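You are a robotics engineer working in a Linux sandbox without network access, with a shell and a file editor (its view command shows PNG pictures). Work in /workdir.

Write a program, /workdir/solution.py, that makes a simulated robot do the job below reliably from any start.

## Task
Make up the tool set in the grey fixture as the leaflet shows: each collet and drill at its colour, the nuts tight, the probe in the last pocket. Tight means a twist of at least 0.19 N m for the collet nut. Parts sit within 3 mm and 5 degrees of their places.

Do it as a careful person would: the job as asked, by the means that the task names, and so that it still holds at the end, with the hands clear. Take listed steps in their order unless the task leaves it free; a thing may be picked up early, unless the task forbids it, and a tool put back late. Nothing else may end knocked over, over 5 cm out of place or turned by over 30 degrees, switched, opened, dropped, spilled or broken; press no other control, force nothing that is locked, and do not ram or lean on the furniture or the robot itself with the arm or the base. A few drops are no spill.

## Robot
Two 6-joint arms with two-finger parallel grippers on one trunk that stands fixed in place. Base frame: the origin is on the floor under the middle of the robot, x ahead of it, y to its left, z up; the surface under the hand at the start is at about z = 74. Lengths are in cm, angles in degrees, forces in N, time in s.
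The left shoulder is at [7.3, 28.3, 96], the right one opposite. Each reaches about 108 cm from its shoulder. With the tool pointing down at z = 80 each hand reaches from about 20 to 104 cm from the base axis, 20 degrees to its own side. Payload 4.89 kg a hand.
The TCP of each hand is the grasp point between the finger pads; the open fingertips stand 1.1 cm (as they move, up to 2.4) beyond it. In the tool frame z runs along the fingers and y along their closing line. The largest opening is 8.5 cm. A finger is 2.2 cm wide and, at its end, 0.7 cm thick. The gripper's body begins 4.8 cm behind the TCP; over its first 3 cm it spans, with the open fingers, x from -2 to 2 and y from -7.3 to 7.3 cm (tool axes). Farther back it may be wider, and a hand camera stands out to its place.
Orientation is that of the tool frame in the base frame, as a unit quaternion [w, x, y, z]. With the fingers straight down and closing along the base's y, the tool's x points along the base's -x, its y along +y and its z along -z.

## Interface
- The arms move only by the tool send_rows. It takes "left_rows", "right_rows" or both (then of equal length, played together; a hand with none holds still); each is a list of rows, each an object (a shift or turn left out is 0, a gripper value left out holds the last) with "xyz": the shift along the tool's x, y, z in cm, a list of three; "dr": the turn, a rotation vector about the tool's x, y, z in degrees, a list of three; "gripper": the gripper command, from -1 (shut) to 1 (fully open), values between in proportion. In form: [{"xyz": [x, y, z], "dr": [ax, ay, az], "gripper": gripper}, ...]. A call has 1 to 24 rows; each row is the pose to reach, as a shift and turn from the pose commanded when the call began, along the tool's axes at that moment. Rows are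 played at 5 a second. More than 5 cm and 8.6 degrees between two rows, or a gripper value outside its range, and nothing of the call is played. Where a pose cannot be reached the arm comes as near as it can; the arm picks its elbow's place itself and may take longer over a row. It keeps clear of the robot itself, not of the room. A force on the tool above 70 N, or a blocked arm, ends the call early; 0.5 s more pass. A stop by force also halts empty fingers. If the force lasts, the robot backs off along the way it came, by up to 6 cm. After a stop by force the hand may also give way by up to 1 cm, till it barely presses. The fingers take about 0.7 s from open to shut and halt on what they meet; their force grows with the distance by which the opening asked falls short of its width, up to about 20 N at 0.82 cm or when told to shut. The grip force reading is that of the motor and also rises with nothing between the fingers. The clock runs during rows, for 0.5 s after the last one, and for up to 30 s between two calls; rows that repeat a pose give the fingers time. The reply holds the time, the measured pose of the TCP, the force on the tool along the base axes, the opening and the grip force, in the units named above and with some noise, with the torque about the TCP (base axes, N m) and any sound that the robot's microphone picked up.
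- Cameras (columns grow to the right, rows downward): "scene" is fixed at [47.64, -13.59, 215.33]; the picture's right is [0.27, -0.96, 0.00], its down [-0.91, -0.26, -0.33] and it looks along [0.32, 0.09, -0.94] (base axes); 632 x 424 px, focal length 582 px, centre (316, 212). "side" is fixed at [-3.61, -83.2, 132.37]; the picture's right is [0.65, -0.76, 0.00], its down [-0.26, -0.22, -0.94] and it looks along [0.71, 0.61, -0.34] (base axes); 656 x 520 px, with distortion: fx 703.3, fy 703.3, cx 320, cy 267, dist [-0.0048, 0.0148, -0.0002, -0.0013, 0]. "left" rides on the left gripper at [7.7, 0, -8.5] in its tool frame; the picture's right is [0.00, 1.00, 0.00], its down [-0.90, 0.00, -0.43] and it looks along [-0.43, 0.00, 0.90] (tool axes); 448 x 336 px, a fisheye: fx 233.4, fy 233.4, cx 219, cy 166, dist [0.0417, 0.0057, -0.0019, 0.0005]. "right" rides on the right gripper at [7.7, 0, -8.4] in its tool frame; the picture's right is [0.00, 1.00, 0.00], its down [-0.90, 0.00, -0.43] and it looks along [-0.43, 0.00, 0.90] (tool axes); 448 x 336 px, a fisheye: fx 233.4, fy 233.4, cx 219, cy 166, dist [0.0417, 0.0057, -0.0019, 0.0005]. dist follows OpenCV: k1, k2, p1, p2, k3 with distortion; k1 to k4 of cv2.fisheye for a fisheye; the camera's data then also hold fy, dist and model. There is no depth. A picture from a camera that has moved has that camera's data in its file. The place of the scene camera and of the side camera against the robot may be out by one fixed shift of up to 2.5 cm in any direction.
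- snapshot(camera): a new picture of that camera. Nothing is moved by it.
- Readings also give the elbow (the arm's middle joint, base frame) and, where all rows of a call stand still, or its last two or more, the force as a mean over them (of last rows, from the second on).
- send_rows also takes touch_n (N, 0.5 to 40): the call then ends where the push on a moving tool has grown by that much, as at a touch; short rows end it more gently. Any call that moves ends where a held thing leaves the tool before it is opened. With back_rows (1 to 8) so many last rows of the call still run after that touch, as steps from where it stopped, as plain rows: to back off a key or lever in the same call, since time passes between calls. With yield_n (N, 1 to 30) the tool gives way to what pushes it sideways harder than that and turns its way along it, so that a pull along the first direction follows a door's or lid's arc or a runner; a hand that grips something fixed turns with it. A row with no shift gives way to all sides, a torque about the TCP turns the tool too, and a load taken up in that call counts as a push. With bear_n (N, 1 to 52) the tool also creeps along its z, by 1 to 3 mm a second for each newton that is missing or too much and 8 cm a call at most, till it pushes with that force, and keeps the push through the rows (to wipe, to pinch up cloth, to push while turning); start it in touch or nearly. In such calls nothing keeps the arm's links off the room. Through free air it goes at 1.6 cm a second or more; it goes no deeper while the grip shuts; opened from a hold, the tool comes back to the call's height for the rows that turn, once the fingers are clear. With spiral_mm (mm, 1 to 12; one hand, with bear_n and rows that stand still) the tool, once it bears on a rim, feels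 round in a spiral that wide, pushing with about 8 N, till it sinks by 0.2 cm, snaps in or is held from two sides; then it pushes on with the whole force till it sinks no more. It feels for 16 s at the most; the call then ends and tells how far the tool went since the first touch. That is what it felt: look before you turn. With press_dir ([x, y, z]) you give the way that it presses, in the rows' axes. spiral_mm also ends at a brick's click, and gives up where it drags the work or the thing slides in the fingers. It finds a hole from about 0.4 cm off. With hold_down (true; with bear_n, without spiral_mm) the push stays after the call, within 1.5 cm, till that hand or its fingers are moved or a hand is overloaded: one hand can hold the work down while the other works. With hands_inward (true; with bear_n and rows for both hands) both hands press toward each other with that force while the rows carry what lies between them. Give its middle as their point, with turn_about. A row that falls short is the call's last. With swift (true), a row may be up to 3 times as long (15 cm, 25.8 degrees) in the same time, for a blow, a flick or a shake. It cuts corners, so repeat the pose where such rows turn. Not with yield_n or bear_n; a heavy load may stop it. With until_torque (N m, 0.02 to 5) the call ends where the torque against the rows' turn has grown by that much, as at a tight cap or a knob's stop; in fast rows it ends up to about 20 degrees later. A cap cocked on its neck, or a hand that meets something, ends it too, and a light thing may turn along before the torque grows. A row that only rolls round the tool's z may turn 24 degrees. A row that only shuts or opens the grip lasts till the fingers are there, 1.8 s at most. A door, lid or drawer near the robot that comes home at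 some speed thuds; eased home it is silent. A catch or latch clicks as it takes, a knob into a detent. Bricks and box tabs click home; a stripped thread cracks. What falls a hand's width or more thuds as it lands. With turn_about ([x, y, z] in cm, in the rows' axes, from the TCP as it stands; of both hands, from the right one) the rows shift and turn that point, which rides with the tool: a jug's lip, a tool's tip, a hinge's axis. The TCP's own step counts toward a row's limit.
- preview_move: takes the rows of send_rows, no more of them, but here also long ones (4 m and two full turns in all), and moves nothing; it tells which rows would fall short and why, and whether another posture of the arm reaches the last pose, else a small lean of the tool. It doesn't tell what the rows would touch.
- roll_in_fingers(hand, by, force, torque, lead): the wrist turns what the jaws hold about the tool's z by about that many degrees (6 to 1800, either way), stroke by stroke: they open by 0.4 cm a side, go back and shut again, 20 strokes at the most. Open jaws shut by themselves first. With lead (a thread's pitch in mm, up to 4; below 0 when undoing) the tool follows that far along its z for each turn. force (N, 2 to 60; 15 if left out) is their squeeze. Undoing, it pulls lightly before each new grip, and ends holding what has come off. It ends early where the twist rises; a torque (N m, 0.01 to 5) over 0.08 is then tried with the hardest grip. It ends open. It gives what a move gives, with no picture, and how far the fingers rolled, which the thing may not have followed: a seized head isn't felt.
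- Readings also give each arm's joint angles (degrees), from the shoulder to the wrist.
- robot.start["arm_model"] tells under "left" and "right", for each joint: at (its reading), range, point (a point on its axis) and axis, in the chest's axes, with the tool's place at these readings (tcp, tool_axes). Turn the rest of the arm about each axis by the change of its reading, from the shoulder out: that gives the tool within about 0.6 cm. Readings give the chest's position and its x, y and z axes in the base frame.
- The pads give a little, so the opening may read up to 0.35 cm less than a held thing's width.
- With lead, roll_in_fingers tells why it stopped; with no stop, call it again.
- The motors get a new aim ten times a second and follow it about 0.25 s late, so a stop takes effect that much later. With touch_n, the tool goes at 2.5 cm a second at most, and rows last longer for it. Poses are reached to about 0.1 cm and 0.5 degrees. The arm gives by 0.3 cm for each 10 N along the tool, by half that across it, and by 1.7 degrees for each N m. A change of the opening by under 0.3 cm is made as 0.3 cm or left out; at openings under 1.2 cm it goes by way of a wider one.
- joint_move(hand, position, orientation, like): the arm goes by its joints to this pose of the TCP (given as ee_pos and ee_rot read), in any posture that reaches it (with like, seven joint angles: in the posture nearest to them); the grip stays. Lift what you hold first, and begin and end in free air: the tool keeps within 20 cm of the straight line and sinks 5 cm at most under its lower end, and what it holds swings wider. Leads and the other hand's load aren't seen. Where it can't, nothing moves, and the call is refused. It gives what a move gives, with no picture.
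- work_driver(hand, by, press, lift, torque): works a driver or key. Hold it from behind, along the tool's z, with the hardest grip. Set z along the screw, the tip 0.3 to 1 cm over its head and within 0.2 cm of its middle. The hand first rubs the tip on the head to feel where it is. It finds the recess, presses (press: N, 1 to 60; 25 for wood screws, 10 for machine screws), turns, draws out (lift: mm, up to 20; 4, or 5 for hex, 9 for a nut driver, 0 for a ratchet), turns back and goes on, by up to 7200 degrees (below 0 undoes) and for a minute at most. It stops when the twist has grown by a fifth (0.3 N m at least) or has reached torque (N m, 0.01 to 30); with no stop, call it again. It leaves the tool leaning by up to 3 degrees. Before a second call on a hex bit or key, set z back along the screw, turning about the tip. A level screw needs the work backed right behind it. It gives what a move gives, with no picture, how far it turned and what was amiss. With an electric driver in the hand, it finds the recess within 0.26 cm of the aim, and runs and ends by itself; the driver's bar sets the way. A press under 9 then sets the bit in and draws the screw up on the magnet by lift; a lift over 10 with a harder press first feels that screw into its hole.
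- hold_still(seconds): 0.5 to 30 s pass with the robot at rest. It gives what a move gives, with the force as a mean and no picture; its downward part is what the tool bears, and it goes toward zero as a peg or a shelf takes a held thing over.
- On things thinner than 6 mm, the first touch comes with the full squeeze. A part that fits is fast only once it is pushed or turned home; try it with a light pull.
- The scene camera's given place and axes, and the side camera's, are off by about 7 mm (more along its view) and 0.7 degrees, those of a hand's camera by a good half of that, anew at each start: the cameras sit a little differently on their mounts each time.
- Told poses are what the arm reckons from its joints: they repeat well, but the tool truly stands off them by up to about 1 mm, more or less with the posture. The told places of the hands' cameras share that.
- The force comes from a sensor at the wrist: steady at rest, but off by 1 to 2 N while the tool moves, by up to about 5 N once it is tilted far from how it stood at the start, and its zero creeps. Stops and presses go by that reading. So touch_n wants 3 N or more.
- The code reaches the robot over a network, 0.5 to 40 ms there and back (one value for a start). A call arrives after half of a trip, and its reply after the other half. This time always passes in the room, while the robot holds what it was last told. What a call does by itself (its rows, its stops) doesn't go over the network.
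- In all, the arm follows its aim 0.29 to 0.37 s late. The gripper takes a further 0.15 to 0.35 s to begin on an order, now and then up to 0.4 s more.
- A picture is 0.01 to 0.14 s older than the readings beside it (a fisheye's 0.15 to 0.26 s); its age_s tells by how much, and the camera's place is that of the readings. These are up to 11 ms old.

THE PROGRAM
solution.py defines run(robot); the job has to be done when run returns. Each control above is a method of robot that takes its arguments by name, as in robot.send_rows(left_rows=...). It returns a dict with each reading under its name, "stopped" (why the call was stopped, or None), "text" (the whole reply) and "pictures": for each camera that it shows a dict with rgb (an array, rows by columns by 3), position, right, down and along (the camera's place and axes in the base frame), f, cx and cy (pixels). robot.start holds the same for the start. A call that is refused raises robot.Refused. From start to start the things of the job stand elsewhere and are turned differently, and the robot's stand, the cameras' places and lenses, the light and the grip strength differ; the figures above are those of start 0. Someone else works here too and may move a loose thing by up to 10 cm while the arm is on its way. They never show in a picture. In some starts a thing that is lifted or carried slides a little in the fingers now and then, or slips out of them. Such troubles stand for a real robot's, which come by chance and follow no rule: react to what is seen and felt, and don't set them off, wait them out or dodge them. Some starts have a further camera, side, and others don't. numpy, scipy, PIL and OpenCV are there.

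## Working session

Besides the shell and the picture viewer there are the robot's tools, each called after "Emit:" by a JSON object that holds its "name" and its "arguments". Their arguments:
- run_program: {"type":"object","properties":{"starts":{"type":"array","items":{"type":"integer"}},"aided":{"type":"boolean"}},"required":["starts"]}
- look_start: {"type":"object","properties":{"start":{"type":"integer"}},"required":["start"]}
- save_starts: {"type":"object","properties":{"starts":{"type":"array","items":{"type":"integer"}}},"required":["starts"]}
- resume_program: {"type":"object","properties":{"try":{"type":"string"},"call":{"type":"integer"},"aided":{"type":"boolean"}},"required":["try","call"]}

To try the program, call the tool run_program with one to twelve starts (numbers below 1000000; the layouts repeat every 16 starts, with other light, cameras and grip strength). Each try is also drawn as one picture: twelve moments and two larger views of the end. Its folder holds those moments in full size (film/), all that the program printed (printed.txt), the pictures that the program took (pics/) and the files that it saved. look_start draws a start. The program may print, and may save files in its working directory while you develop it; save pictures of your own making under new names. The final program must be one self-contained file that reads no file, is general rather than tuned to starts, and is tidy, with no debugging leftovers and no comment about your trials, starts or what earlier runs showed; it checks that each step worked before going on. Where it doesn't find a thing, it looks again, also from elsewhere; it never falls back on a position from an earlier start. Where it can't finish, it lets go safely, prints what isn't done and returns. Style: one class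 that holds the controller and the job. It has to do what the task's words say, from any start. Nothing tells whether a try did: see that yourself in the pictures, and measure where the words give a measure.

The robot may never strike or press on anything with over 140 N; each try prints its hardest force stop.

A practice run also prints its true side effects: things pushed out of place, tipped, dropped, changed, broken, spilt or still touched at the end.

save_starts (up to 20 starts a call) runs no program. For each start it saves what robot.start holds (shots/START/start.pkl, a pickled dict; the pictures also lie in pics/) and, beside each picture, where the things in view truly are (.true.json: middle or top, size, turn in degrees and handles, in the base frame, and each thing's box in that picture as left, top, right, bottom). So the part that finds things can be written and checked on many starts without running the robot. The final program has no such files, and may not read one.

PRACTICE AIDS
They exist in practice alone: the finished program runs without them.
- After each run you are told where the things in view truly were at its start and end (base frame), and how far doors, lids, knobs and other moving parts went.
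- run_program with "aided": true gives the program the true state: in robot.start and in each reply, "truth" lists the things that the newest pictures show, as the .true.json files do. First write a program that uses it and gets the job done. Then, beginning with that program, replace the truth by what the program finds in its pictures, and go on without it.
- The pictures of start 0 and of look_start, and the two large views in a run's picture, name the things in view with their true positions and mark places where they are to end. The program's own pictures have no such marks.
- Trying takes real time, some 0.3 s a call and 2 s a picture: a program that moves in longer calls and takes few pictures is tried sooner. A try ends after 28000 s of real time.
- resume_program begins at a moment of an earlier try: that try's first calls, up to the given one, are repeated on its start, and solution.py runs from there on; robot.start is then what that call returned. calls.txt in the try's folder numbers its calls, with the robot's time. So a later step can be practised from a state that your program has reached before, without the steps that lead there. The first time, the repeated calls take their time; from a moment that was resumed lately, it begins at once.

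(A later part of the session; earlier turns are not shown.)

```bash
cd /workdir/dev; cat src/f_plan.py
```

```text
    # ----------------------------------------------------------------------------- planning

    def access(self, hand, thing, pos, rot, width, rise, gaps=(1.1, 0.5), least=0.2):
        """Rate tool poses on the thing: the open hand has to get there and the shut hand to rise from there.

        Returns for each pose a score, which is -inf if it won't do, the opening and the way out.
        """
        score, opening, way = np.full(len(pos), -np.inf), np.zeros(len(pos)), np.zeros((len(pos), 3))
        joints, fine = arm_joints(hand, pos, rot)
        raised, also = arm_joints(hand, pos + rise * UP, rot)
        ease = 0.02 * np.minimum(np.minimum(joints[:, 2], raised[:, 2]) - 35, 0)
        for place, axes in self.mishaps:
            ease -= 0.6 * (norm(pos - place) < 3) * np.clip(np.einsum("nij,ij->n", rot, axes) - 2.7, 0, 1) / 0.3
        able = np.flatnonzero(fine & also & (rot[:, 2, 2] < -0.1) & (np.abs(joints - raised).max(1) < 60))
        spheres = hand_spheres(round(width + 0.3, 1))
        able = able[self.room(spheres[::9, :3] @ np.swapaxes(rot[able], -1, -2) + pos[able, None], spheres[::9, 3], [thing]) > least - 0.2]
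        points = spheres[:, :3] @ np.swapaxes(rot[able], -1, -2) + pos[able, None]
        able = able[(distance_to(thing, points) - spheres[:, 3]).min(-1) > -0.08]
        shut = np.full(len(pos), FAR)
        for height in (0, rise / 3, rise) if rise > 0.5 else (0,):
            shut[able] = np.minimum(shut[able], self.clearance(hand, pos[able] + height * UP, rot[able], width, ignore=[thing]))
            able = able[shut[able] > least]
        upward = unit(UP - rot[:, 2, 1, None] * rot[:, :, 1])
        for gap, out in itertools.product(gaps, (-rot[:, :, 2], upward)):
            wide, room = min(width + 2 * gap, OPEN), np.full(len(pos), -FAR)
            left = able[arm_joints(hand, pos[able] + STAND_OFF * out[able], rot[able])[1]]
            room[left] = FAR
            for back in (0, 1.2, 2.5, 4, STAND_OFF):
                room[left] = np.minimum(room[left], self.clearance(hand, pos[left] + back * out[left], rot[left], wide, also=[thing]))
                left = left[room[left] > (least if back < STAND_OFF else 0.2)]
            rating = ease + np.minimum(shut, 0.5) + np.minimum(room, 0.8) + 0.1 * gap - 0.02 * (out is upward)
            rating += 8 * np.minimum(room - 0.2, 0)
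            left = left[rating[left] > score[left]]
            score[left], opening[left], way[left] = rating[left], wide, out[left]
        return score, opening, way

    def holds(self, hand, thing, grip, rise, among=None, least=0.2):
        """For each way of the grip, the best tool pose on the thing with its score, opening and way out."""
        count, rolls = len(grip.pos), np.arange(0, 360, 7.5 if least > 0 else 5)
        index, roll = grid(np.arange(count), rolls)
        pos, rot = tool_poses(thing, grip.pos[index], grip.rot[index], roll)
        if among is not None:
            pos[~among[index]] = 0
        score, opening, way = self.access(hand, thing, pos, rot, grip.span, rise, least=least)
        if abs(thing.rot[2, 2]) < 0.7:
            score -= 0.8 * np.abs(rot[:, 2, 1])
        else:
            score += 0.15 * dot(unit(rot[:, :, 2] * [1, 1, 0]), unit(thing.pos - shoulder(hand)))
        best = score.reshape(count, -1).argmax(1) + len(rolls) * np.arange(count)
        return Record(score=score[best], pos=pos[best], rot=rot[best], opening=opening[best], way=way[best])

    def lift_for(self, thing):
        """How far a part has to rise to come free."""
        tops = [block.pos[2] + block.kind.length for block in self.blocks() if distance_to(block, thing.pos + 0.2 * UP) < 0]
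        return max([2.0, *(top - thing.pos[2] + 1.0 for top in tops)])

    def transfer(self, thing, goal, rise, hands=SIDE):
        """The best way to take the part and to put it at the goal in the same grip, or None."""
        plans = []
        for hand, grip in itertools.product(hands, firm_grips(thing.kind.family, thing.kind.radius)):
            take = self.holds(hand, thing, grip, self.lift_for(thing))
            give = self.holds(hand, goal, grip, rise, np.isfinite(take.score))
            score = take.score + give.score + grip.merit - 0.01 * norm(thing.pos - goal.pos)
            best = score.argmax()
            if np.isfinite(score[best]):
                plans.append(one_of(take, best, hand=hand, thing=thing, grip=grip, score=score[best]))
        return max(plans, key=lambda plan: plan.score, default=None)

    def best_grip(self, thing):
        """How well the part can be lifted at best, and by which hand."""
        options = []
        for hand, grip in itertools.product(SIDE, firm_grips(thing.kind.family, thing.kind.radius)):
            score = self.holds(hand, thing, grip, self.lift_for(thing)).score
            options.append(((score - 0.004 * np.abs(np.abs(grip.pitch) - 90)).max(), hand))
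        return max(options)

    def inland(self, points):
        """How far the points are from the edge of the table as it was seen."""
        overview = self.overview
        cells = np.clip((points - overview.corner)[..., :2] / PITCH, 0, np.array(overview.shape) - 1).astype(int)
        table = np.pad(overview.table[1:-1, 1:-1], 1).astype(np.uint8)
        return PITCH * cv2.distanceTransform(table, cv2.DIST_L2, 3)[cells[..., 0], cells[..., 1]]

    def free_spots(self, thing, goal):
        """Poses lying on the bare table with room around them, the handiest for the goal first."""
        kind = thing.kind
        x, y, angle = grid(np.arange(-30, 12, 3.0), np.arange(-66, 67, 3.0), np.arange(0, 360, 20.0))
        middles = self.fixture.pos + np.c_[x, y, np.full(len(x), kind.radius)]
        axes = heading(angle)
        line = middles[:, None] + np.linspace(-0.5, 0.5, 5)[:, None] * kind.length * axes[:, None]
        room = np.min([np.minimum(distance_to(other, line), distance_to(other, line + 2 * FAR * UP)).min(1)
                       for other in without(self.things, [thing])], axis=0)
        home = np.where(middles[:, 1:2] > goal.pos[1], shoulder("left"), shoulder("right")) - middles
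        cost = (0.02 * norm(middles - middle_of(thing)) + 0.02 * norm(middles - goal.pos) + 0.03 * np.abs(norm(home) - 80)
                - dot(axes, unit(home)) - 0.35 * np.minimum(room - kind.radius, 5))
        fine = np.flatnonzero((self.inland(line).min(1) > 6) & (room > kind.radius + 2))
        cost = cost[fine] + 0.1 * self.random.random(len(fine))
        for _ in range(min(30, len(fine))):
            best = fine[cost.argmin()]
            alike = np.exp(-(norm(middles[fine] - middles[best]) / 20) ** 2) * (1 + axes[fine] @ axes[best])
            cost += 0.2 * alike + 9 * (fine == best)
            rot = frame(axes[best], UP)
            yield Record(kind=kind, rot=rot, pos=middles[best] - rot @ kind.middle)

    def clear_slides(self, thing, start, slides, ignore):
        """Those of the slides that take a part from the start pose to more room and not against anything."""
        skin = thing.kind.spheres[:, :3]
        least = self.room(skin @ thing.rot.T + thing.pos + np.outer([0, HOVER], UP)[:, None], 0, [thing]).min() - 0.15
        for share in SHARES:
            pos, rot = slid(thing, slides, share, start.pos, start.rot)
            room = self.room(skin @ np.swapaxes(rot, -1, -2) + pos[:, None], 0, ignore)
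            slides = one_of(slides, room > np.minimum(least + 0.05 * share * norm(slides.shift), 0.15))
        return slides

    def slides_for(self, thing):
        """The clear slides of a lying part over the table, as shifts and turns, rated by how handy they leave it."""
        kind, axis = thing.kind, unit(thing.rot[:, 2] * [1, 1, 0])
        steps = np.array([0, 1, 2, 4, 6, 9, 12, -1, -2, -4, -6, -9, -12])
        along, across, angle = grid(np.arange(-18, 19, 2.0), steps, 6.0 * steps)
        slides = Record(shift=np.outer(along, axis) + np.outer(across, np.cross(UP, axis)), angle=angle)
        slides = self.clear_slides(thing, thing, one_of(slides, norm(slides.shift) + 0.1 * np.abs(angle) > 1.5), [thing])
        ends = [slid(thing, slides, 1, thing.pos + end * kind.length * thing.rot[:, 2], thing.rot)[0] for end in (0.2, 0.7)]
        slides = one_of(slides, np.minimum(*map(self.inland, ends)) > 4)
        grip, handy = firm_grips(kind.family, kind.radius)[0], np.full(len(slides.angle), -2 * FAR)
        lying = Record(pos=thing.pos, rot=frame(thing.rot[:, 2], UP))
        for hand, pitch, roll in itertools.product(SIDE, (-135, -105, -75, -45, 45, 75, 105, 135), (-15, 15)):
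            index = np.argmax(grip.pitch == pitch)
            pos, rot = slid(thing, slides, 1, *tool_poses(lying, grip.pos[index], grip.rot[index], roll + 180.0 * (pitch < 0)))
            joints, fine = arm_joints(hand, pos, rot)
            room = self.clearance(hand, pos[fine], rot[fine], grip.width + 3, ignore=[thing])
            handy[fine] = np.maximum(handy[fine], np.minimum(room, 0.8) + 0.03 * np.minimum(joints[fine, 2] - 40, 0))
        pos, rot = slid(thing, slides, 1, thing.pos, thing.rot)
        axis = pos[:, None] + np.linspace(0, kind.length, 7)[:, None] * rot[:, None, :, 2]
        room = np.min([distance_to(other, axis) for other in without(self.things, [thing])], axis=0)
        slides.rating = 2 * handy + 0.5 * np.minimum(room, 5).mean(1) - 0.04 * norm(slides.shift) - 0.008 * np.abs(slides.angle)
        return one_of(slides, np.argsort(-slides.rating)[:300])

    def drag_for(self, thing, hands=SIDE):
        """The best weak grip on a lying part together with the slide to give it, or None."""
        slides, plans = self.slides_for(thing), []
        for hand, grip in itertools.product(hands, weak_grips(thing.kind.family, thing.kind.radius, thing.kind.length)):
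            take = self.holds(hand, thing, grip, HOVER, least=-0.15)
            take.score += grip.merit
            plans += [one_of(take, index, hand=hand, thing=thing, grip=grip, slide=None)
                      for index in np.argsort(-take.score)[:8:3] if np.isfinite(take.score[index])]
        for plan in sorted(plans, key=lambda plan: -plan.score)[:40]:
            left, least = slides, min(0.2, self.clearance(plan.hand, plan.pos[None], plan.rot[None], plan.opening)[0] - 0.05)
            for share, back in [(1, STAND_OFF), (1, 3), (1, 0), *((share, 0) for share in SHARES[1:-1])]:
                pos, rot = slid(thing, left, share, plan.pos + back * plan.way, plan.rot)
                room = self.clearance(plan.hand, pos, rot, plan.opening if share == 1 else plan.grip.width, ignore=[thing])
                left = one_of(left, arm_joints(plan.hand, pos, rot)[1] & (room > least))
            straightened = placed(gripped(thing, plan.pos, plan.rot), plan.pos, plan.rot)
            left = self.clear_slides(thing, straightened, left, [thing, *self.blocks()])
            if len(left.rating):
                plan.slide, plan.score = one_of(left, 0), plan.score + left.rating[0]
        return max((plan for plan in plans if plan.slide), key=lambda plan: plan.score, default=None)

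    def stroke_for(self, thing, grip):
        """The longest clockwise turn that a hand can give an upright part: the hand, its poses and its way out."""
        rolls, strokes = np.arange(360, 0, -7.5), []
        index, roll = grid(np.flatnonzero(np.abs(grip.pitch) < 56), rolls)
        pos, rot = tool_poses(thing, grip.pos[index], grip.rot[index], roll)
        stack = [other for other in self.things if norm((other.pos - thing.pos)[:2]) < 1 and other.kind.boxes is None]
        for hand in SIDE:
            score, _, way = self.access(hand, thing, pos, rot, grip.width, 0.5, gaps=(0.6,))
            able = np.flatnonzero(score > 0.6)
            score[able[self.clearance(hand, pos[able], rot[able], grip.width + 1.2, ignore=stack) < 0.7]] = -np.inf
            for first in np.flatnonzero(score > 0.6):
                line = first - first % len(rolls) + (first + np.arange(21)) % len(rolls)
                line = line[:np.argmin(np.r_[score[line] > 0.6, False])]
                rating = 0.1 * len(line) + score[line].mean() + grip.merit[index[first]]
                strokes.append((rating, Record(hand=hand, width=grip.width, pos=pos[line], rot=rot[line], way=way[line])))
        need(strokes, f"no room to turn the {thing.kind.name}")
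        return max(strokes, key=lambda stroke: stroke[0])[1]
```

```bash
cd /workdir/dev; cat src/g_job.py
```

```text
    # ----------------------------------------------------------------------------- handling

    def close_views(self, hand, thing):
        self.set_grip(hand, OPEN)
        side_on = thing.kind.family == "drill" and thing.rot[2, 2] > 0.7
        target = thing.pos + thing.rot[:, 2] * (thing.kind.length / 2 if thing.kind.length < 11 else 7.9)
        return self.look_around(hand, target, self.random.uniform(-12, 12) + np.array([-45, 45]), 40 if side_on else 62)

    def inspect(self, hand, thing):
        """Measure a part, and the loose blocks next to it, with the hand that is to work on it. Returns the views."""
        views, self.at_work = self.close_views(hand, thing), (middle_of(thing), np.eye(3))
        self.refind_blocks(thing, views)
        need(self.refind(thing, views), f"the {thing.kind.name} isn't where it was")
        return views

    def reach_in(self, hand, pos, way, name):
        """Go straight from the stand-off to a grip."""
        self.way_out, self.at_work = (hand, way, self.opening[hand]), (pos, self.aim[hand][1])
        need(not self.glide(hand, pos, step=0.5, touch_n=6), f"the fingers met something at the {name}")

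    def back_out(self):
        """Open the hand that reached in, and draw it back."""
        (hand, way, opening), self.way_out = self.way_out, None
        self.set_grip(hand, opening)
        self.glide(hand, self.aim[hand][0] + STAND_OFF * way)

    def pick(self, plan, views):
        """Grip a part as planned, after a last look to see that it is still there."""
        hand, thing, before = plan.hand, plan.thing, Record(**vars(plan.thing))
        for doubted in (False, True):
            self.set_grip(hand, plan.opening)
            need(self.travel(hand, plan.pos + STAND_OFF * plan.way, plan.rot), f"no way to the {thing.kind.name}")
            view = self.snap(hand)
            if doubted or self.refind(Record(**vars(thing)), [view]):
                break
            views = self.inspect(hand, thing)
        self.refind(thing, [*views, view])
        need(norm(middle_of(thing) - middle_of(before)) < 0.6, f"the {thing.kind.name} has moved")
        change = thing.rot @ before.rot.T
        pos, rot = thing.pos + change @ (plan.pos - before.pos), change @ plan.rot
        self.glide(hand, pos + (STAND_OFF - 1) * plan.way, rot)
        self.reach_in(hand, pos, plan.way, thing.kind.name)
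        width = self.set_grip(hand, 0)
        need(0.15 < width < plan.grip.span + 0.5, f"the fingers missed the {thing.kind.name}")
        self.load[hand] = Record(**vars(gripped(thing, *self.pose(hand))), width=width, thing=thing, home=Record(**vars(thing)))
        self.things = without(self.things, [thing])

    def lift(self, plan, views):
        rise = self.lift_for(plan.thing)
        self.pick(plan, views)
        need(self.load[plan.hand].width > plan.grip.width - 0.7, f"the fingers took the {plan.thing.kind.name} at the wrong place")
        need(not self.glide(plan.hand, self.aim[plan.hand][0] + rise * UP), f"the {plan.thing.kind.name} didn't come up")
        self.way_out = None

    def held(self, hand):
        """The part in the hand, where it is now."""
        return placed(self.load[hand], *self.pose(hand))

    def holding(self, hand):
        return self.load[hand] is not None and abs(self.reading[f"{hand}_grip_width"] - self.load[hand].width) < 0.4

    def feel_load(self, hand):
        if not self.holding(hand):
            self.at_work = middle_of(self.held(hand)), np.eye(3)
            raise Trouble(f"the {self.load[hand].kind.name} slipped out")

    def check_load(self, hand):
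        """See and feel whether the part is still in the hand. Returns whether it has slid or turned there."""
        self.feel_load(hand)
        load, (pos, rot) = self.load[hand], self.pose(hand)
        moved = moved_in_hand(self.held(hand), self.snap(hand), pos + 1.4 * rot[:, 2], rot[:, 1])
        if moved:
            load.pos, load.rot = (moved.pos - pos) @ rot, rot.T @ moved.rot
        return bool(moved)

    def giving(self, hand, goal, rise):
        """The best tool pose for putting the held part at the goal, or None."""
        load = self.load[hand]
        give = one_of(self.holds(hand, goal, Record(pos=load.pos[None], rot=load.rot[None], span=load.width), rise), 0)
        return give if np.isfinite(give.score) else None

    def carry(self, hand, goal, rise):
        """Bring the held part over the goal. Returns the plan for putting it there."""
        for _ in range(3):
            give = self.giving(hand, goal, rise)
            need(give, f"the {goal.kind.name} can't be put down as it is held")
            arrived = self.travel(hand, give.pos + rise * UP, give.rot)
            self.feel_load(hand)
            need(arrived, f"no way with the {goal.kind.name}")
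            if not self.check_load(hand):
                break
        return give

    def release(self, hand, way, opening):
        """Let go and draw back. Returns the part where it was let go."""
        thing, now = self.load[hand].thing, self.held(hand)
        thing.pos, thing.rot = now.pos, now.rot
        self.things.append(thing)
        self.load[hand], self.way_out = None, (hand, way, opening)
        self.back_out()
        return thing

    def lower(self, hand, goal, rise):
        """Lower the held part into a hole, tapping around for it where it meets the rim. Returns the part, let go."""
        give, (_, loose, within, _) = self.carry(hand, goal, rise), HEIGHTS[goal.kind.family]
        for tap in TAPS:
            across = unit(give.rot[:, 1] * [1, 1, 0])
            pos = give.pos + tap[0] * np.cross(UP, across) + tap[1] * across
            self.at_work = goal.pos, np.eye(3)
            self.glide(hand, pos + rise * UP)
            self.feel_load(hand)
            self.glide(hand, pos, step=0.4, touch_n=4 if goal.kind.length < 11 else 7)
            self.feel_load(hand)
            if self.pose(hand)[0][2] - pos[2] < within - loose:
                return self.release(hand, give.way, give.opening)
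            self.glide(hand, pos + rise * UP)
            if self.check_load(hand):
                give = self.carry(hand, goal, rise)
        raise Trouble(f"the {goal.kind.name} didn't go in")

    def lay_down(self, hand, spot):
        """Put the held part on a spot of the table, or back into its hole."""
        if self.lift_for(spot) > 3.0:
            return self.set_down(self.lower(hand, spot, self.lift_for(spot)))
        give = self.carry(hand, spot, 3.0)
        self.glide(hand, give.pos - 0.3 * UP, step=0.4, touch_n=3)
        self.feel_load(hand)
        return self.set_down(self.release(hand, give.way, give.opening))

    def stage(self, hand, thing, goal, rise):
        """Lay a part down on a free spot, if possible one from where it can go to the goal."""
        views, options = self.inspect(hand, thing), []
        for spot in self.free_spots(thing, goal):
            if plan := self.transfer(thing, spot, 3.0, [hand]):
                options.append((plan, spot))
                if self.transfer(spot, goal, rise):
                    options.reverse()
                    break
        need(options, f"no spot to lay the {thing.kind.name} down")
        self.lift(options[0][0], views)
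        self.lay_down(hand, options[0][1])

    def drag(self, hand, thing):
        """Slide a lying part out of a tight spot."""
        views = self.inspect(hand, thing)
        plan = self.drag_for(thing, [hand])
        need(plan, f"no grip on the {thing.kind.name}")
        self.pick(plan, views)
        shares = np.r_[np.linspace(0, 1, int(max(norm(plan.slide.shift) / 0.5, abs(plan.slide.angle) / 3)) + 2), 1]
        pos, rot = slid(thing, plan.slide, shares, *self.aim[hand])
        self.play(hand, pos, rot, touch_n=15)
        self.glide(hand, self.aim[hand][0] - 1.5 * UP, step=0.3, touch_n=3)
        self.set_down(self.release(hand, self.aim[hand][1] @ plan.rot.T @ plan.way, plan.opening))
        self.inspect(hand, thing)

    def make_handy(self, things, goal, rise):
        """Move one of the parts to where it is easier to take."""
        grips_on = [(*self.best_grip(thing), thing) for thing in things]
        score, hand, thing = max(grips_on, key=lambda option: option[0])
        if score < EASY:
            plans = [plan for thing in things if abs(thing.rot[2, 2]) < 0.5 and (plan := self.drag_for(thing))]
            if plans:
                plan = max(plans, key=lambda plan: plan.score)
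                return self.drag(plan.hand, plan.thing)
        need(np.isfinite(score), f"no grip on the {thing.kind.name}")
        return self.stage(hand, thing, Record(**{**vars(goal), "kind": thing.kind}), rise)

    # -------------------------------------------------------------------------------- steps

    @staticmethod
    def goal_at(station, kind):
        """Where a part is let go at its station, and by how much it is lowered to there."""
        _, loose, _, high = HEIGHTS[kind.family]
        return Record(kind=kind, pos=station.pos + loose * UP, rot=np.eye(3)), high - loose

    def clear_out(self):
        """While the fixture is empty, get the long parts out of the tight spots around it.

        In front of the fixture the probe can wait: the parts around it are gone when its turn comes.
        """
        filled = unseen(self.fixture.pos, (4.6, 37, 20), self.fixture.rot)
        for _ in range(20):
            things = self.loose(HOLDER) + [probe for probe in self.loose(PROBE) if middle_of(probe)[0] > filled.pos[0] - 6]
            self.things.append(filled)
            cramped = [thing for thing in things if self.best_grip(thing)[0] < EASY]
            self.things.pop()
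            if not cramped:
                return
            station = min(self.stations, key=lambda station: norm(station.pos - cramped[0].pos))
            self.make_handy(cramped, *self.goal_at(station, HOLDER))

    def centre(self, hand, station):
        """Measure where the station's axis is for this hand, by its collet."""
        collet = station.parts[1]
        self.inspect(hand, collet)
        for thing in [station, *station.parts]:
            thing.pos = np.r_[collet.pos[:2], thing.pos[2]]

    def fetch(self, station, kind):
        """Lift a part of the kind in a grip that suits the station. Returns the hand."""
        for _ in range(8):
            need(self.loose(kind), f"no {kind.name} is to be seen")
            plans = [plan for thing in self.loose(kind) if (plan := self.transfer(thing, *self.goal_at(station, kind)))]
            if not plans:
                self.make_handy(self.loose(kind), *self.goal_at(station, kind))
                continue
            plan = max(plans, key=lambda plan: plan.score)
            if kind.family == "drill":
                self.centre(plan.hand, station)
            views = self.inspect(plan.hand, plan.thing)
            plan = self.transfer(plan.thing, *self.goal_at(station, kind), [plan.hand])
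            if plan:
                self.lift(plan, views)
                return plan.hand
        raise Trouble(f"no way to fetch the {kind.name}")

    def feel(self, part, start=1.5):
        """Touch the top of a part at its station. Returns whether it is there; if so, its height is set."""
        grip, plans = feeling_grip(part.kind), []
        for hand in SIDE:
            options = self.holds(hand, part, grip, start + 0.5, np.abs(grip.pitch) < 56)
            options.score += grip.merit - 0.005 * norm(self.aim[hand][0] - part.pos)
            plans.append(one_of(options, options.score.argmax(), hand=hand))
        plan = max(plans, key=lambda plan: plan.score)
        need(np.isfinite(plan.score), f"no room to touch the {part.kind.name}")
        self.set_grip(plan.hand, grip.width)
        need(self.travel(plan.hand, plan.pos + start * UP, plan.rot), f"no way to the {part.kind.name}")
        lowest = plan.pos - (1.45 + above_place(part)) * UP
        self.glide(plan.hand, lowest, step=0.2, touch_n=4)
        short = self.pose(plan.hand)[0][2] - lowest[2]
        self.glide(plan.hand, plan.pos + (start + 0.5) * UP)
        if short > 0.17:
            part.pos = part.pos + (short - 0.45 - above_place(part)) * UP
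        return short > 0.17

    def height_of(self, part):
        """How far a part at its station is felt to stand above its place."""
        need(self.feel(part), f"the {part.kind.name} isn't at its place")
        return above_place(part)

    def twist_felt(self, hand, part):
        """The torque on the hand about the part's axis."""
        self.reading = self.robot.hold_still(seconds=0.6)
        lever = (self.pose(hand)[0] - part.pos) / 100
        return self.reading[f"{hand}_torque"][2] + np.cross(lever, self.reading[f"{hand}_wrist_force"])[2]

    def start_turning(self, part, sink):
        """Put the open hand around a part at its station. Returns the stroke that it can give it, that much lower."""
        part.pos = part.pos - sink * UP
        stroke = self.stroke_for(part, turning_grip(part.kind))
        start = stroke.pos[0] + sink * UP
        self.set_grip(stroke.hand, stroke.width + 1.2)
        need(self.travel(stroke.hand, start + STAND_OFF * stroke.way[0], stroke.rot[0]), f"no way to the {part.kind.name}")
        self.reach_in(stroke.hand, start, stroke.way[0], part.kind.name)
        return stroke

    def turn_once(self, stroke, pos):
        """Grip and turn through the poses till the torque grows. Returns whether it did, and the last row."""
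        hand = stroke.hand
        need(-0.7 < self.set_grip(hand, 0) - stroke.width < 0.5, "the fingers missed the part to be turned")
        resisted = self.play(hand, pos, stroke.rot, until_torque=0.2)
        last = int(norm(turn_between(stroke.rot, self.pose(hand)[1])).argmin())
        self.way_out = hand, stroke.way[last], stroke.width + 1.2
        return resisted, last

    def seat(self, part):
        """Turn a part, bearing lightly on it, till it has sunk to its place."""
        for _ in range(7):
            above = self.height_of(part)
            if above < SEATED:
                return
            stroke = self.start_turning(part, 0.12 if part.kind.length > 11 else min(above, 0.4))
            self.turn_once(stroke, stroke.pos)
            self.back_out()
        raise Trouble(f"the {part.kind.name} doesn't sink to its place")

    def tighten(self, nut):
        """Screw a nut down in strokes till it takes the twist that makes it tight."""
        above = max(self.height_of(nut), 0)
        stroke = self.start_turning(nut, above)
        hand, gone = stroke.hand, 0.0
        for _ in range(90):
            heights = np.maximum(above - THREAD * (gone + 7.5 * np.arange(len(stroke.pos))) / 360, 0)
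            pos = stroke.pos + np.outer(heights - 0.1, UP)
            resisted, last = self.turn_once(stroke, pos)
            if resisted:
                self.play(hand, pos[last:last + 5], stroke.rot[last:last + 5])
                last = min(last + 4, len(pos) - 1)
            nearly = resisted or heights[last] == 0
            twist = self.twist_felt(hand, nut) if nearly else 0
            self.set_grip(hand, stroke.width + 1.2)
            if nearly and twist - self.twist_felt(hand, nut) > TIGHT:
                self.back_out()
                need(self.height_of(nut) < SEATED, "the nut is jammed above its place")
                return
            gone += 7.5 * last
            self.play(hand, stroke.pos[last::-1] + heights[last] * UP, stroke.rot[last::-1])
        raise Trouble("the nut doesn't come tight")

    @staticmethod
    def has(station, kind):
        return any(part.kind is kind for part in station.parts)

    def fill(self, station, kind):
        """One step of the leaflet at one station."""
        if not self.has(station, kind):
            goal, rise = self.goal_at(station, kind)
            part = self.lower(self.fetch(station, kind), goal, rise)
            part.pos, part.rot = goal.pos, goal.rot
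            station.parts.append(part)
        (self.tighten if kind is NUT else self.seat)(station.parts[-1])

    # ----------------------------------------------------------------------------- recovery

    def let_go(self):
        """Empty the hands, laying down what they still hold, and draw them back."""
        for hand, load in self.load.items():
            if self.holding(hand) and not self.way_out:
                spots = itertools.chain([load.home], self.free_spots(self.held(hand), self.held(hand)))
                for spot in itertools.islice((spot for spot in spots if self.giving(hand, spot, 3.0)), 4):
                    with suppress(Trouble):
                        self.lay_down(hand, spot)
                        break
            if self.holding(hand):
                self.glide(hand, self.aim[hand][0] - 30 * UP, step=0.5, touch_n=4)
            if self.load[hand]:
                self.way_out = self.way_out or (hand, -self.aim[hand][1][:, 2], min(load.width + 1.2, OPEN))
            self.load[hand] = None
        if self.way_out:
            self.back_out()

    def review(self, station, kind):
        """Feel whether the part that was being put in is at its station, whatever went wrong."""
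        self.things = without(self.things, [part for part in station.parts if part.kind is kind])
        station.parts = [part for part in station.parts if part.kind is not kind]
        part = self.goal_at(station, kind)[0]
        self.things.append(part)
        try:
            if self.feel(part, 5.0):
                station.parts.append(part)
        finally:
            self.things = without(self.things, without([part], station.parts))

    def attempt(self, work):
        """Do some work. After a mishap, get clear, look at everything anew and try again."""
        for count in range(ATTEMPTS):
            try:
                if count:
                    self.let_go()
                    if self.step:
                        self.review(*self.step)
                if count or self.fixture is None:
                    self.survey()
                work()
                return True
            except (Trouble, self.robot.Refused) as trouble:
                print(f"Mishap: {trouble}.")
                self.mishaps += [self.at_work] if self.at_work else []
                self.at_work = None
        return False

    def steps(self):
        """The leaflet's steps in their order, as (station, kind of part)."""
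        tools = self.stations[:4]
        return [*((station, HOLDER) for station in tools), *((station, COLLETS[station.name]) for station in tools),
                *((station, DRILLS[station.name]) for station in tools), *((station, NUT) for station in tools),
                *((station, PROBE) for station in self.stations[4:])]

    def advance(self):
        """Do the next step. Among parts of one family, one that is hemmed in waits for the others."""
        due = [step for step in self.to_do if step[1].family == self.to_do[0][1].family]
        begun = [step for step in due if self.has(*step)]
        free = (step for step in due if any(np.isfinite(self.best_grip(part)[0]) for part in self.loose(step[1])))
        self.step = next(itertools.chain(begun, free, due))
        self.fill(*self.step)
        self.to_do, self.step = without(self.to_do, [self.step]), None

    def run(self):
        self.attempt(self.clear_out)
        self.to_do = self.steps()
        while self.to_do and self.attempt(self.advance):
            pass
        self.let_go()
        self.clear_hands()
        for station, kind in self.to_do:
            print(f"Not done: the {kind.name} at the {station.name} pocket.")
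        if self.fixture is None:
            print("Nothing is done: the fixture wasn't found.")


def run(robot):
    ToolSetJob(robot).run()
```

```bash
cd /workdir/dev; cat src/z_dev.py pic.py; cat src/b_geom.py | head -140
```

```text
RESUME = None
STRESS = 0


def run(robot):
    import sys, pickle, time, traceback, functools
    out = open("out.txt", "w", buffering=1)
    sys.stdout = out
    np.set_printoptions(precision=2, suppress=True, linewidth=200)
    log, state = [], Record(depth=0, truth=[], calls=0, load=None, timer=1e9, listed=[], all=[])
    dice = np.random.default_rng(int(robot.start["pictures"]["scene"]["rgb"].sum()))

    class Spy:
        start = robot.start
        Refused = robot.Refused
        def __getattr__(s, name):
            def call(**args):
                hand = "left" if "left_rows" in args else "right"
                if STRESS and name == "send_rows" and job.load[hand] and job.load[hand] is not state.load:
                    state.load = job.load[hand]; p = STRESS * (0.5 if state.load.kind.length > 11 else 1)
                    state.timer = dice.integers(2, 50) if dice.random() < p else 1e9
                if STRESS and name == "send_rows" and job.load[hand]:
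                    rows = args[hand + "_rows"]; state.timer -= len(rows)
                    if state.timer < 0:
                        key, still = hand + "_rows", {"xyz": [0, 0, 0], "dr": [0, 0, 0]}
                        call_(**{key: rows[:len(rows) + state.timer + 1]}); state.timer = 1e9
                        call_(**{key: [{**still, "gripper": (job.load[hand].width + 0.8) / 4.25 - 1}] * 3})
                        r = dict(call_(**{key: [{**still, "gripper": -1}]})); r["stopped"] = "STRESS"
                        print(f"#{state.calls} STRESS DROP {job.load[hand].kind.name} at {np.array(r[hand + '_ee_pos']) - job.fixture.pos} w{r[hand + '_grip_width']}")
                        return r
                return call_(**args)
            def call_(**args):
                r = getattr(robot, name)(**args)
                state.calls += 1
                if r.get("truth"): state.truth = r["truth"]; state.all = (state.all + r["truth"])[-250:]
                entry = dict(n=state.calls, name=name, args={k: v for k, v in args.items() if "rows" not in k},
                             read={k: v for k, v in r.items() if k not in ("pictures", "truth")})
                if name == "snapshot":
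                    pic = dict(r["pictures"][args["camera"]]); pic["rgb"] = cv2.imencode(".png", np.asarray(pic["rgb"]))[1]
                    pack = lambda t: t and (t.kind.name, t.pos, t.rot)
                    entry.update(pic=pic, truth=r.get("truth"), read={k: v for k, v in job.reading.items() if k not in ("pictures", "truth")},
                                 by=[f.name for f in traceback.extract_stack()[:-1] if f.name not in ("traced",)][-6:],
                                 mount={h: m.copy() for h, m in job.mount.items()}, things=[pack(t) for t in job.things],
                                 load={h: pack(t) for h, t in job.load.items()})
                log.append(entry)
                if r.get("stopped"): print("  " * state.depth + f"#{state.calls} {r['stopped'][:58]}")
                for line in r.get("text", "").split("\n"):
                    if "out of reach" in line or "heard" in line: print("  " * state.depth + f"#{state.calls} NOTE {line[:200]}")
                return r
            return call

    def true_of(t):
        name = lambda n: n.replace('collet holder','holder').replace('setting ','').replace('collet nut','nut').replace('-topped','').replace('-banded','')
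        c = [q for q in state.truth if name(q["name"]) == t.kind.name]
        if not c: return ""
        q = min(c, key=lambda q: norm(middle_of(t) - q["centre"]))
        return f" err{middle_of(t) - q['centre']}t{q.get('tilt', 0)}"

    def show(v):
        if isinstance(v, Record):
            if hasattr(v, "kind"): return f"{v.kind.name}{middle_of(v)}t{np.degrees(np.arccos(np.clip(v.rot[2, 2], -1, 1))):.0f}" + true_of(v)
            if hasattr(v, "parts"): return v.name
            if hasattr(v, "thing"): return f"plan({v.hand} {show(v.thing)} z{v.rot[:, 2]} cam{v.rot[2, 0]:.1f} w{v.grip.width} o{v.opening:.1f} s{v.score:.2f})" + (f" slide{v.slide.shift[:2]}{v.slide.angle}" if hasattr(v, 'slide') else '')
            if hasattr(v, "way") and hasattr(v, "hand"): return f"stroke({v.hand} {len(v.pos)} z{v.rot[0][:, 2]} cam{v.rot[0][2, 0]:.1f})"
            return getattr(v, "name", "_")
        if isinstance(v, (list, tuple)): return "[" + ",".join(show(x) for x in v[:5]) + "]"
        return f"{v:.2f}" if isinstance(v, (float, np.floating)) else str(v)

    def trace(name, before):
        plain = getattr(ToolSetJob, name)
        def traced(self, *a, **k):
            if before: print("  " * state.depth + f"#{state.calls} t{self.reading.get('t', 0):.0f} {name} " + " ".join(show(x) for x in a))
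            state.depth += before
            try: r = plain(self, *a, **k)
            except Trouble as e:
                if not hasattr(e, "told"): print("  " * state.depth + f"#{state.calls} TROUBLE in {name}: {e}"); e.told = 1
                raise
            finally: state.depth -= before
            if name == "refind": print("  " * state.depth + f"#{state.calls} refind {show(a[0])} b{belief(a[0], a[1]):.2f} n{len(a[1])}")
            elif name == "check_load": print("  " * state.depth + f"#{state.calls} load {r} {show(self.held(a[0]))} w{self.reading[a[0] + '_grip_width']}")
            elif name == "feel": print("  " * state.depth + f"#{state.calls} feel {r} above {above_place(a[0]):.2f} {show(a[0])} F{log[-2]['read']['left_wrist_force'][2]},{log[-2]['read']['right_wrist_force'][2]}")
            elif name == "twist_felt": state.tw = getattr(state, "tw", []) + [r]
            elif name == "tighten": print("  " * state.depth + f"twists {np.array(state.tw[::2]) - state.tw[1::2]}"); state.tw = []
            elif name in ("take_stock", "rummage"):
                seen = {(t.kind.name, *np.round(middle_of(t) / 1.0)) for t in state.listed}
                new = [t for t in self.loose(*PARTS, RACK, TRAY, BLOCK) if not any(u.kind is t.kind and norm(middle_of(u) - middle_of(t)) < 0.3 for u in state.listed)]
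                print("\n".join([f"    {name} #{state.calls} cpu{time.process_time():.0f} {show(a)} missing {[k.name for k in self.missing(PARTS)]}"] + ["    " + show(t) + f" b{getattr(t, 'belief', 0):.2f}" for t in new]))
                for k in self.missing(PARTS):
                    print("      truth", [(q["name"], q["centre"], q.get("tilt")) for q in state.all if k.name.split()[-1] in q["name"].split()[-1] and k.name.split()[0] in q["name"] and all(norm(middle_of(t) - q["centre"]) > 1 for t in self.things if t.kind is k)][-2:])
                state.listed = [Record(**vars(t)) for t in self.things]
            elif r is not None and name not in ("inspect", "carry", "fetch"): print("  " * state.depth + f"-> {name} {show(r)}" + (" " + show(a[1]) if name == "height_of" else ""))
            return r
        setattr(ToolSetJob, name, traced)

    for name in "survey fill stage pick let_go review drag lower tighten".split():
        if hasattr(ToolSetJob, name): trace(name, 1)
    for name in "take_stock rummage refind check_load release feel twist_felt stroke_for inspect carry fetch seat make_handy".split():
        if hasattr(ToolSetJob, name): trace(name, 0)
    job = ToolSetJob(Spy())
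    kinds = {id(k): i for i, k in enumerate([FIXTURE, RACK, TRAY, BLOCK, LEAFLET, *PARTS])}
    class Out(pickle.Pickler):
        def persistent_id(s, o): return kinds.get(id(o))
    class In(pickle.Unpickler):
        def persistent_load(s, i): return [FIXTURE, RACK, TRAY, BLOCK, LEAFLET, *PARTS][i]
    def saving(plain):
        def call(*a):
            d = {k: v for k, v in vars(job).items() if k not in ("robot", "views", "overview", "fill", "survey", "free") and not callable(v)}
            d["reading"] = {k: v for k, v in job.reading.items() if k not in ("pictures",)}
            d["overview"] = Record(corner=job.overview.corner, shape=job.overview.shape, table=np.uint8(job.overview.table))
            Out(open(f"state{state.calls}.pkl", "wb")).dump(d)
            return plain(*a)
        return call
    job.fill = saving(job.fill)
    job.make_handy = saving(job.make_handy)
    if RESUME:
        import io, zlib, base64
        vars(job).update(In(io.BytesIO(zlib.decompress(base64.b64decode(RESUME[1])))).load()); state.calls = RESUME[0]
        todo = job.to_do
        if todo: job.clear_out = lambda: None; job.steps = lambda: todo
        job.step = None
    if STRESS:
        job.tighten = lambda nut: print("nut above", job.height_of(nut))
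        def going_on():
            job.attempt(job.clear_out); job.to_do = job.steps(); dead = 0
            while job.to_do and dead < 3:
                if not job.attempt(job.advance):
                    station, kind = job.step or job.to_do[0]
                    print("GAVE UP", station.name, kind.name); dead += 1; job.let_go(); job.step = None
                    job.to_do = [s for s in job.to_do if s[0] is not station]
                    if job.missing([kind]): kind.count -= 1
        job.run = going_on; globals()["ATTEMPTS"] = 4
    t0 = time.time()
    print("START", robot.start.get("t"))
    try:
        job.run()
    except BaseException:
        traceback.print_exc(file=out)
    print(f"END calls {state.calls} sim {job.reading.get('t')} real {time.time() - t0:.0f} cpu {time.process_time():.0f} mem {__import__('resource').getrusage(0).ru_maxrss // 1000}")
    pickle.dump(log, open("log.pkl", "wb"))
# pic.py RUNDIR n1 n2 ... : snapshots with the believed things drawn in
import sys; sys.path.insert(0,'/workdir/dev')
from off import *
S=build(ALL); globals().update({k:v for k,v in vars(S).items() if not k.startswith('__')})
KINDS={k.name:k for k in [FIXTURE,RACK,TRAY,BLOCK,LEAFLET,*PARTS]}
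def logof(run): return pickle.load(open(glob.glob(f'/workdir/runs/{run}*/log.pkl')[0],'rb'))
def un(t): return Record(kind=KINDS[t[0]],pos=t[1],rot=t[2]) if t and t[0] in KINDS else None
def viewof(l):
    pic=dict(l['pic']); pic['rgb']=cv2.imdecode(pic['rgb'],-1); h=l['args']['camera']
    v=make_view(pic,h,l['read'][h+'_grip_width']); remount(v,l['mount'][h])
    v.things=[un(t) for t in l['things'] if un(t)]; shade(v,[t for t in v.things if t.kind.boxes is not None])
    v.load=None; v.colour=pic["rgb"]/255
    if l['load'][h]:
        w,x,y,z=l['read'][h+'_ee_rot']; R=Rotation.from_quat([x,y,z,w]).as_matrix(); t=un(l['load'][h])
        v.load=Record(kind=t.kind,pos=l['read'][h+'_ee_pos']+R@t.pos,rot=R@t.rot)
    return v
if __name__=='__main__':
    L=logof(sys.argv[1]); ims=[]
    P=[l for l in L if 'pic' in l and l['args']['camera']!='scene']
    if len(sys.argv)<3: print([(l['n'],l['by'][-4:-1]) for l in P[16:]]); sys.exit()
    for n in sys.argv[2:]:
        l=[l for l in P if l['n']==abs(int(n))][0]; v=viewof(l)
        ims.append(overlay(S,v,(v.things+[v.load]*bool(v.load))*(int(n)>0),2 if len(sys.argv)<7 else 1))
    sheet(ims,min(len(ims),2 if len(sys.argv)<7 else 3))

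# ---------------------------------------------------------------------------------- geometry

def norm(v):
    return np.linalg.norm(v, axis=-1)


def unit(v):
    return v / (norm(v)[..., None] + 1e-12)


def dot(a, b):
    return (a * b).sum(-1)


def turn(vector):
    """Rotation matrices for rotation vectors in degrees."""
    vector = np.asarray(vector, float)
    matrices = Rotation.from_rotvec(vector.reshape(-1, 3), degrees=True).as_matrix()
    return matrices.reshape(vector.shape + (3,))


def yaw(angle):
    return turn(np.multiply.outer(angle, UP))


def turn_between(a, b):
    """The rotation vectors, in the axes of a, that lead from the frames a to the frames b."""
    return Rotation.from_matrix(np.swapaxes(a, -1, -2) @ b).as_rotvec(degrees=True)


def frame(z, x):
    """Frames with the given z axes and their x axes as near to x as they can be."""
    z = unit(np.asarray(z, float))
    y = unit(np.cross(z, x))
    return np.stack(np.broadcast_arrays(np.cross(y, z), y, z), -1)


def heading(angle):
    angle = np.radians(angle)
    return np.stack([np.cos(angle), np.sin(angle), np.zeros_like(angle)], -1)


def apply(rot, v):
    return np.einsum("...ij,...j->...i", rot, v)


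def without(things, others):
    return [thing for thing in things if not any(thing is other for other in others)]


def grid(*axes):
    """Every combination of the values, as one flat array for each axis."""
    return [a.ravel() for a in np.meshgrid(*axes, indexing="ij")]


# ------------------------------------------------------------------------------------- arms

UPPER_ARM, FOREARM, WRIST_SIDE, WRIST_DROP, HAND_LENGTH = 42.5, 39.2, 13.35, 10.0, 24.2
JOINT_RANGE = np.array([[-100, -85, 12, -58, 28, -171], [100, 105, 150, 265, 152, 171]])


def shoulder(hand):
    return np.array([6.0, 42.0 * SIDE[hand], 96.0])


def arm_joints(hand, pos, rot):
    """The joint angles that put the tool at the poses, and whether they are within range."""
    mirror = np.array([1, SIDE[hand], 1])
    x, z = rot[..., 0] * mirror, rot[..., 2] * mirror
    wrist = (pos - shoulder(hand)) * mirror - HAND_LENGTH * z
    offset = np.arcsin(np.minimum(1, WRIST_SIDE / norm(wrist[..., :2])))
    swing = np.degrees(np.arctan2(wrist[..., 1], wrist[..., 0]) + offset)
    out, across = heading(swing), heading(swing + 90)
    drop = -unit(np.cross(across, z))
    far, high = dot(wrist - WRIST_DROP * drop, out), (wrist - WRIST_DROP * drop)[..., 2]
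    bend = (far ** 2 + high ** 2 - UPPER_ARM ** 2 - FOREARM ** 2) / (2 * UPPER_ARM * FOREARM)
    elbow = np.arccos(np.clip(bend, -1, 1))
    lift = np.arctan2(far, high) - np.arctan2(FOREARM * np.sin(elbow), UPPER_ARM + FOREARM * np.cos(elbow))
    nod = lift + elbow + np.pi / 2 - np.arctan2(dot(drop, out), drop[..., 2])
    nod = (nod + 1.33) % (2 * np.pi) - 1.33
    sway = np.arccos(np.clip(-dot(z, across), -1, 1))
    roll = np.arctan2(dot(np.cross(drop, x), z), -dot(drop, x))
    joints = np.degrees(np.stack([-np.radians(swing), lift, elbow, nod, sway, roll], -1))
    return joints, ((joints > JOINT_RANGE[0]) & (joints < JOINT_RANGE[1])).all(-1)


def arm_shape(hand, joints):
    """The tool's poses at the joint angles, and spheres that cover the forearm and the wrist."""
    mirror = np.array([1, SIDE[hand], 1])
    out, across = heading(-joints[..., 0]), heading(90 - joints[..., 0])
    _, lift, elbow, nod, sway, roll = np.moveaxis(np.radians(joints)[..., None], -2, 0)

    def leaning(angle):
        return np.sin(angle) * out + np.cos(angle) * UP

    fore, drop = leaning(lift + elbow), leaning(lift + elbow + np.pi / 2 - nod)
    first = UPPER_ARM * leaning(lift) + FOREARM * fore
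    second = first - WRIST_SIDE * across
    wrist = second + WRIST_DROP * drop
    z = np.sin(sway) * np.cross(across, drop) - np.cos(sway) * across
    x = np.sin(roll) * np.cross(z, drop) - np.cos(roll) * drop
    centres = [first - 24 * fore, first - 16 * fore, first - 8 * fore, first, first + 2 * across,
               (first + second) / 2, second, second - 2 * drop, (second + wrist) / 2, wrist, wrist - 2 * z]
    centres = np.stack(centres, -2) * mirror + shoulder(hand)
    return (wrist + HAND_LENGTH * z) * mirror + shoulder(hand), frame(z * mirror, x * mirror), centres


def finger_tip(opening):
    """How far the fingertips stand beyond the TCP."""
    return np.sqrt(5.75 ** 2 - (opening / 2 - 0.57) ** 2) - 3.3


@lru_cache(maxsize=None)
def hand_spheres(opening):
    """Rows of (x, y, z, radius) in the tool frame that cover the gripper and its camera."""
    pad, tip = opening / 2, finger_tip(opening)
    root, knuckle = tip - 4.45, (6.2, -6.4 - 2.3 * opening / OPEN)
    bars = [((pad + 0.38, tip - 0.38), (pad + 0.38, root + 0.7), (-0.72, 0, 0.72), 0.38, 6),
            ((pad, tip), (pad + 0.75, tip), (-1.1, 0, 1.1), 0.0, 2),
            ((pad + 0.85, tip - 1.1), (pad + 0.85, root), (-0.58, 0.58), 0.52, 5),
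            ((pad + 1.5, root - 0.65), (pad + 2.5, root - 0.65), (-0.7, 0.7), 0.7, 2),
            ((pad + 2.5, root - 0.65), knuckle, (-0.5, 0.5), 0.9, 5),
            ((pad + 0.75, root), (1.3, -7.75), (-1.3, 1.3), 0.65, 5),
            ((5.0, knuckle[1] - 1), (2.2, -7.0), (0,), 2.0, 2)]
    spheres = [(x, side * y, z, radius) for start, end, xs, radius, count in bars
               for y, z in np.linspace(start, end, count) for x in xs for side in (1, -1)]
    spheres += [(0, 0, -7.0, 2.0), (8.0, 0, -10.0, 2.6), (5.5, 0, -11.5, 2.0)]
    spheres += [(-4.4, y, z, 1.4) for y in (-0.8, 0.8) for z in (-9.7, -11.5, -13.3)]
    return np.array(spheres + [(0, 0, z, 4.2) for z in (-11.5, -14.5, -17.5, -20.5)])
```

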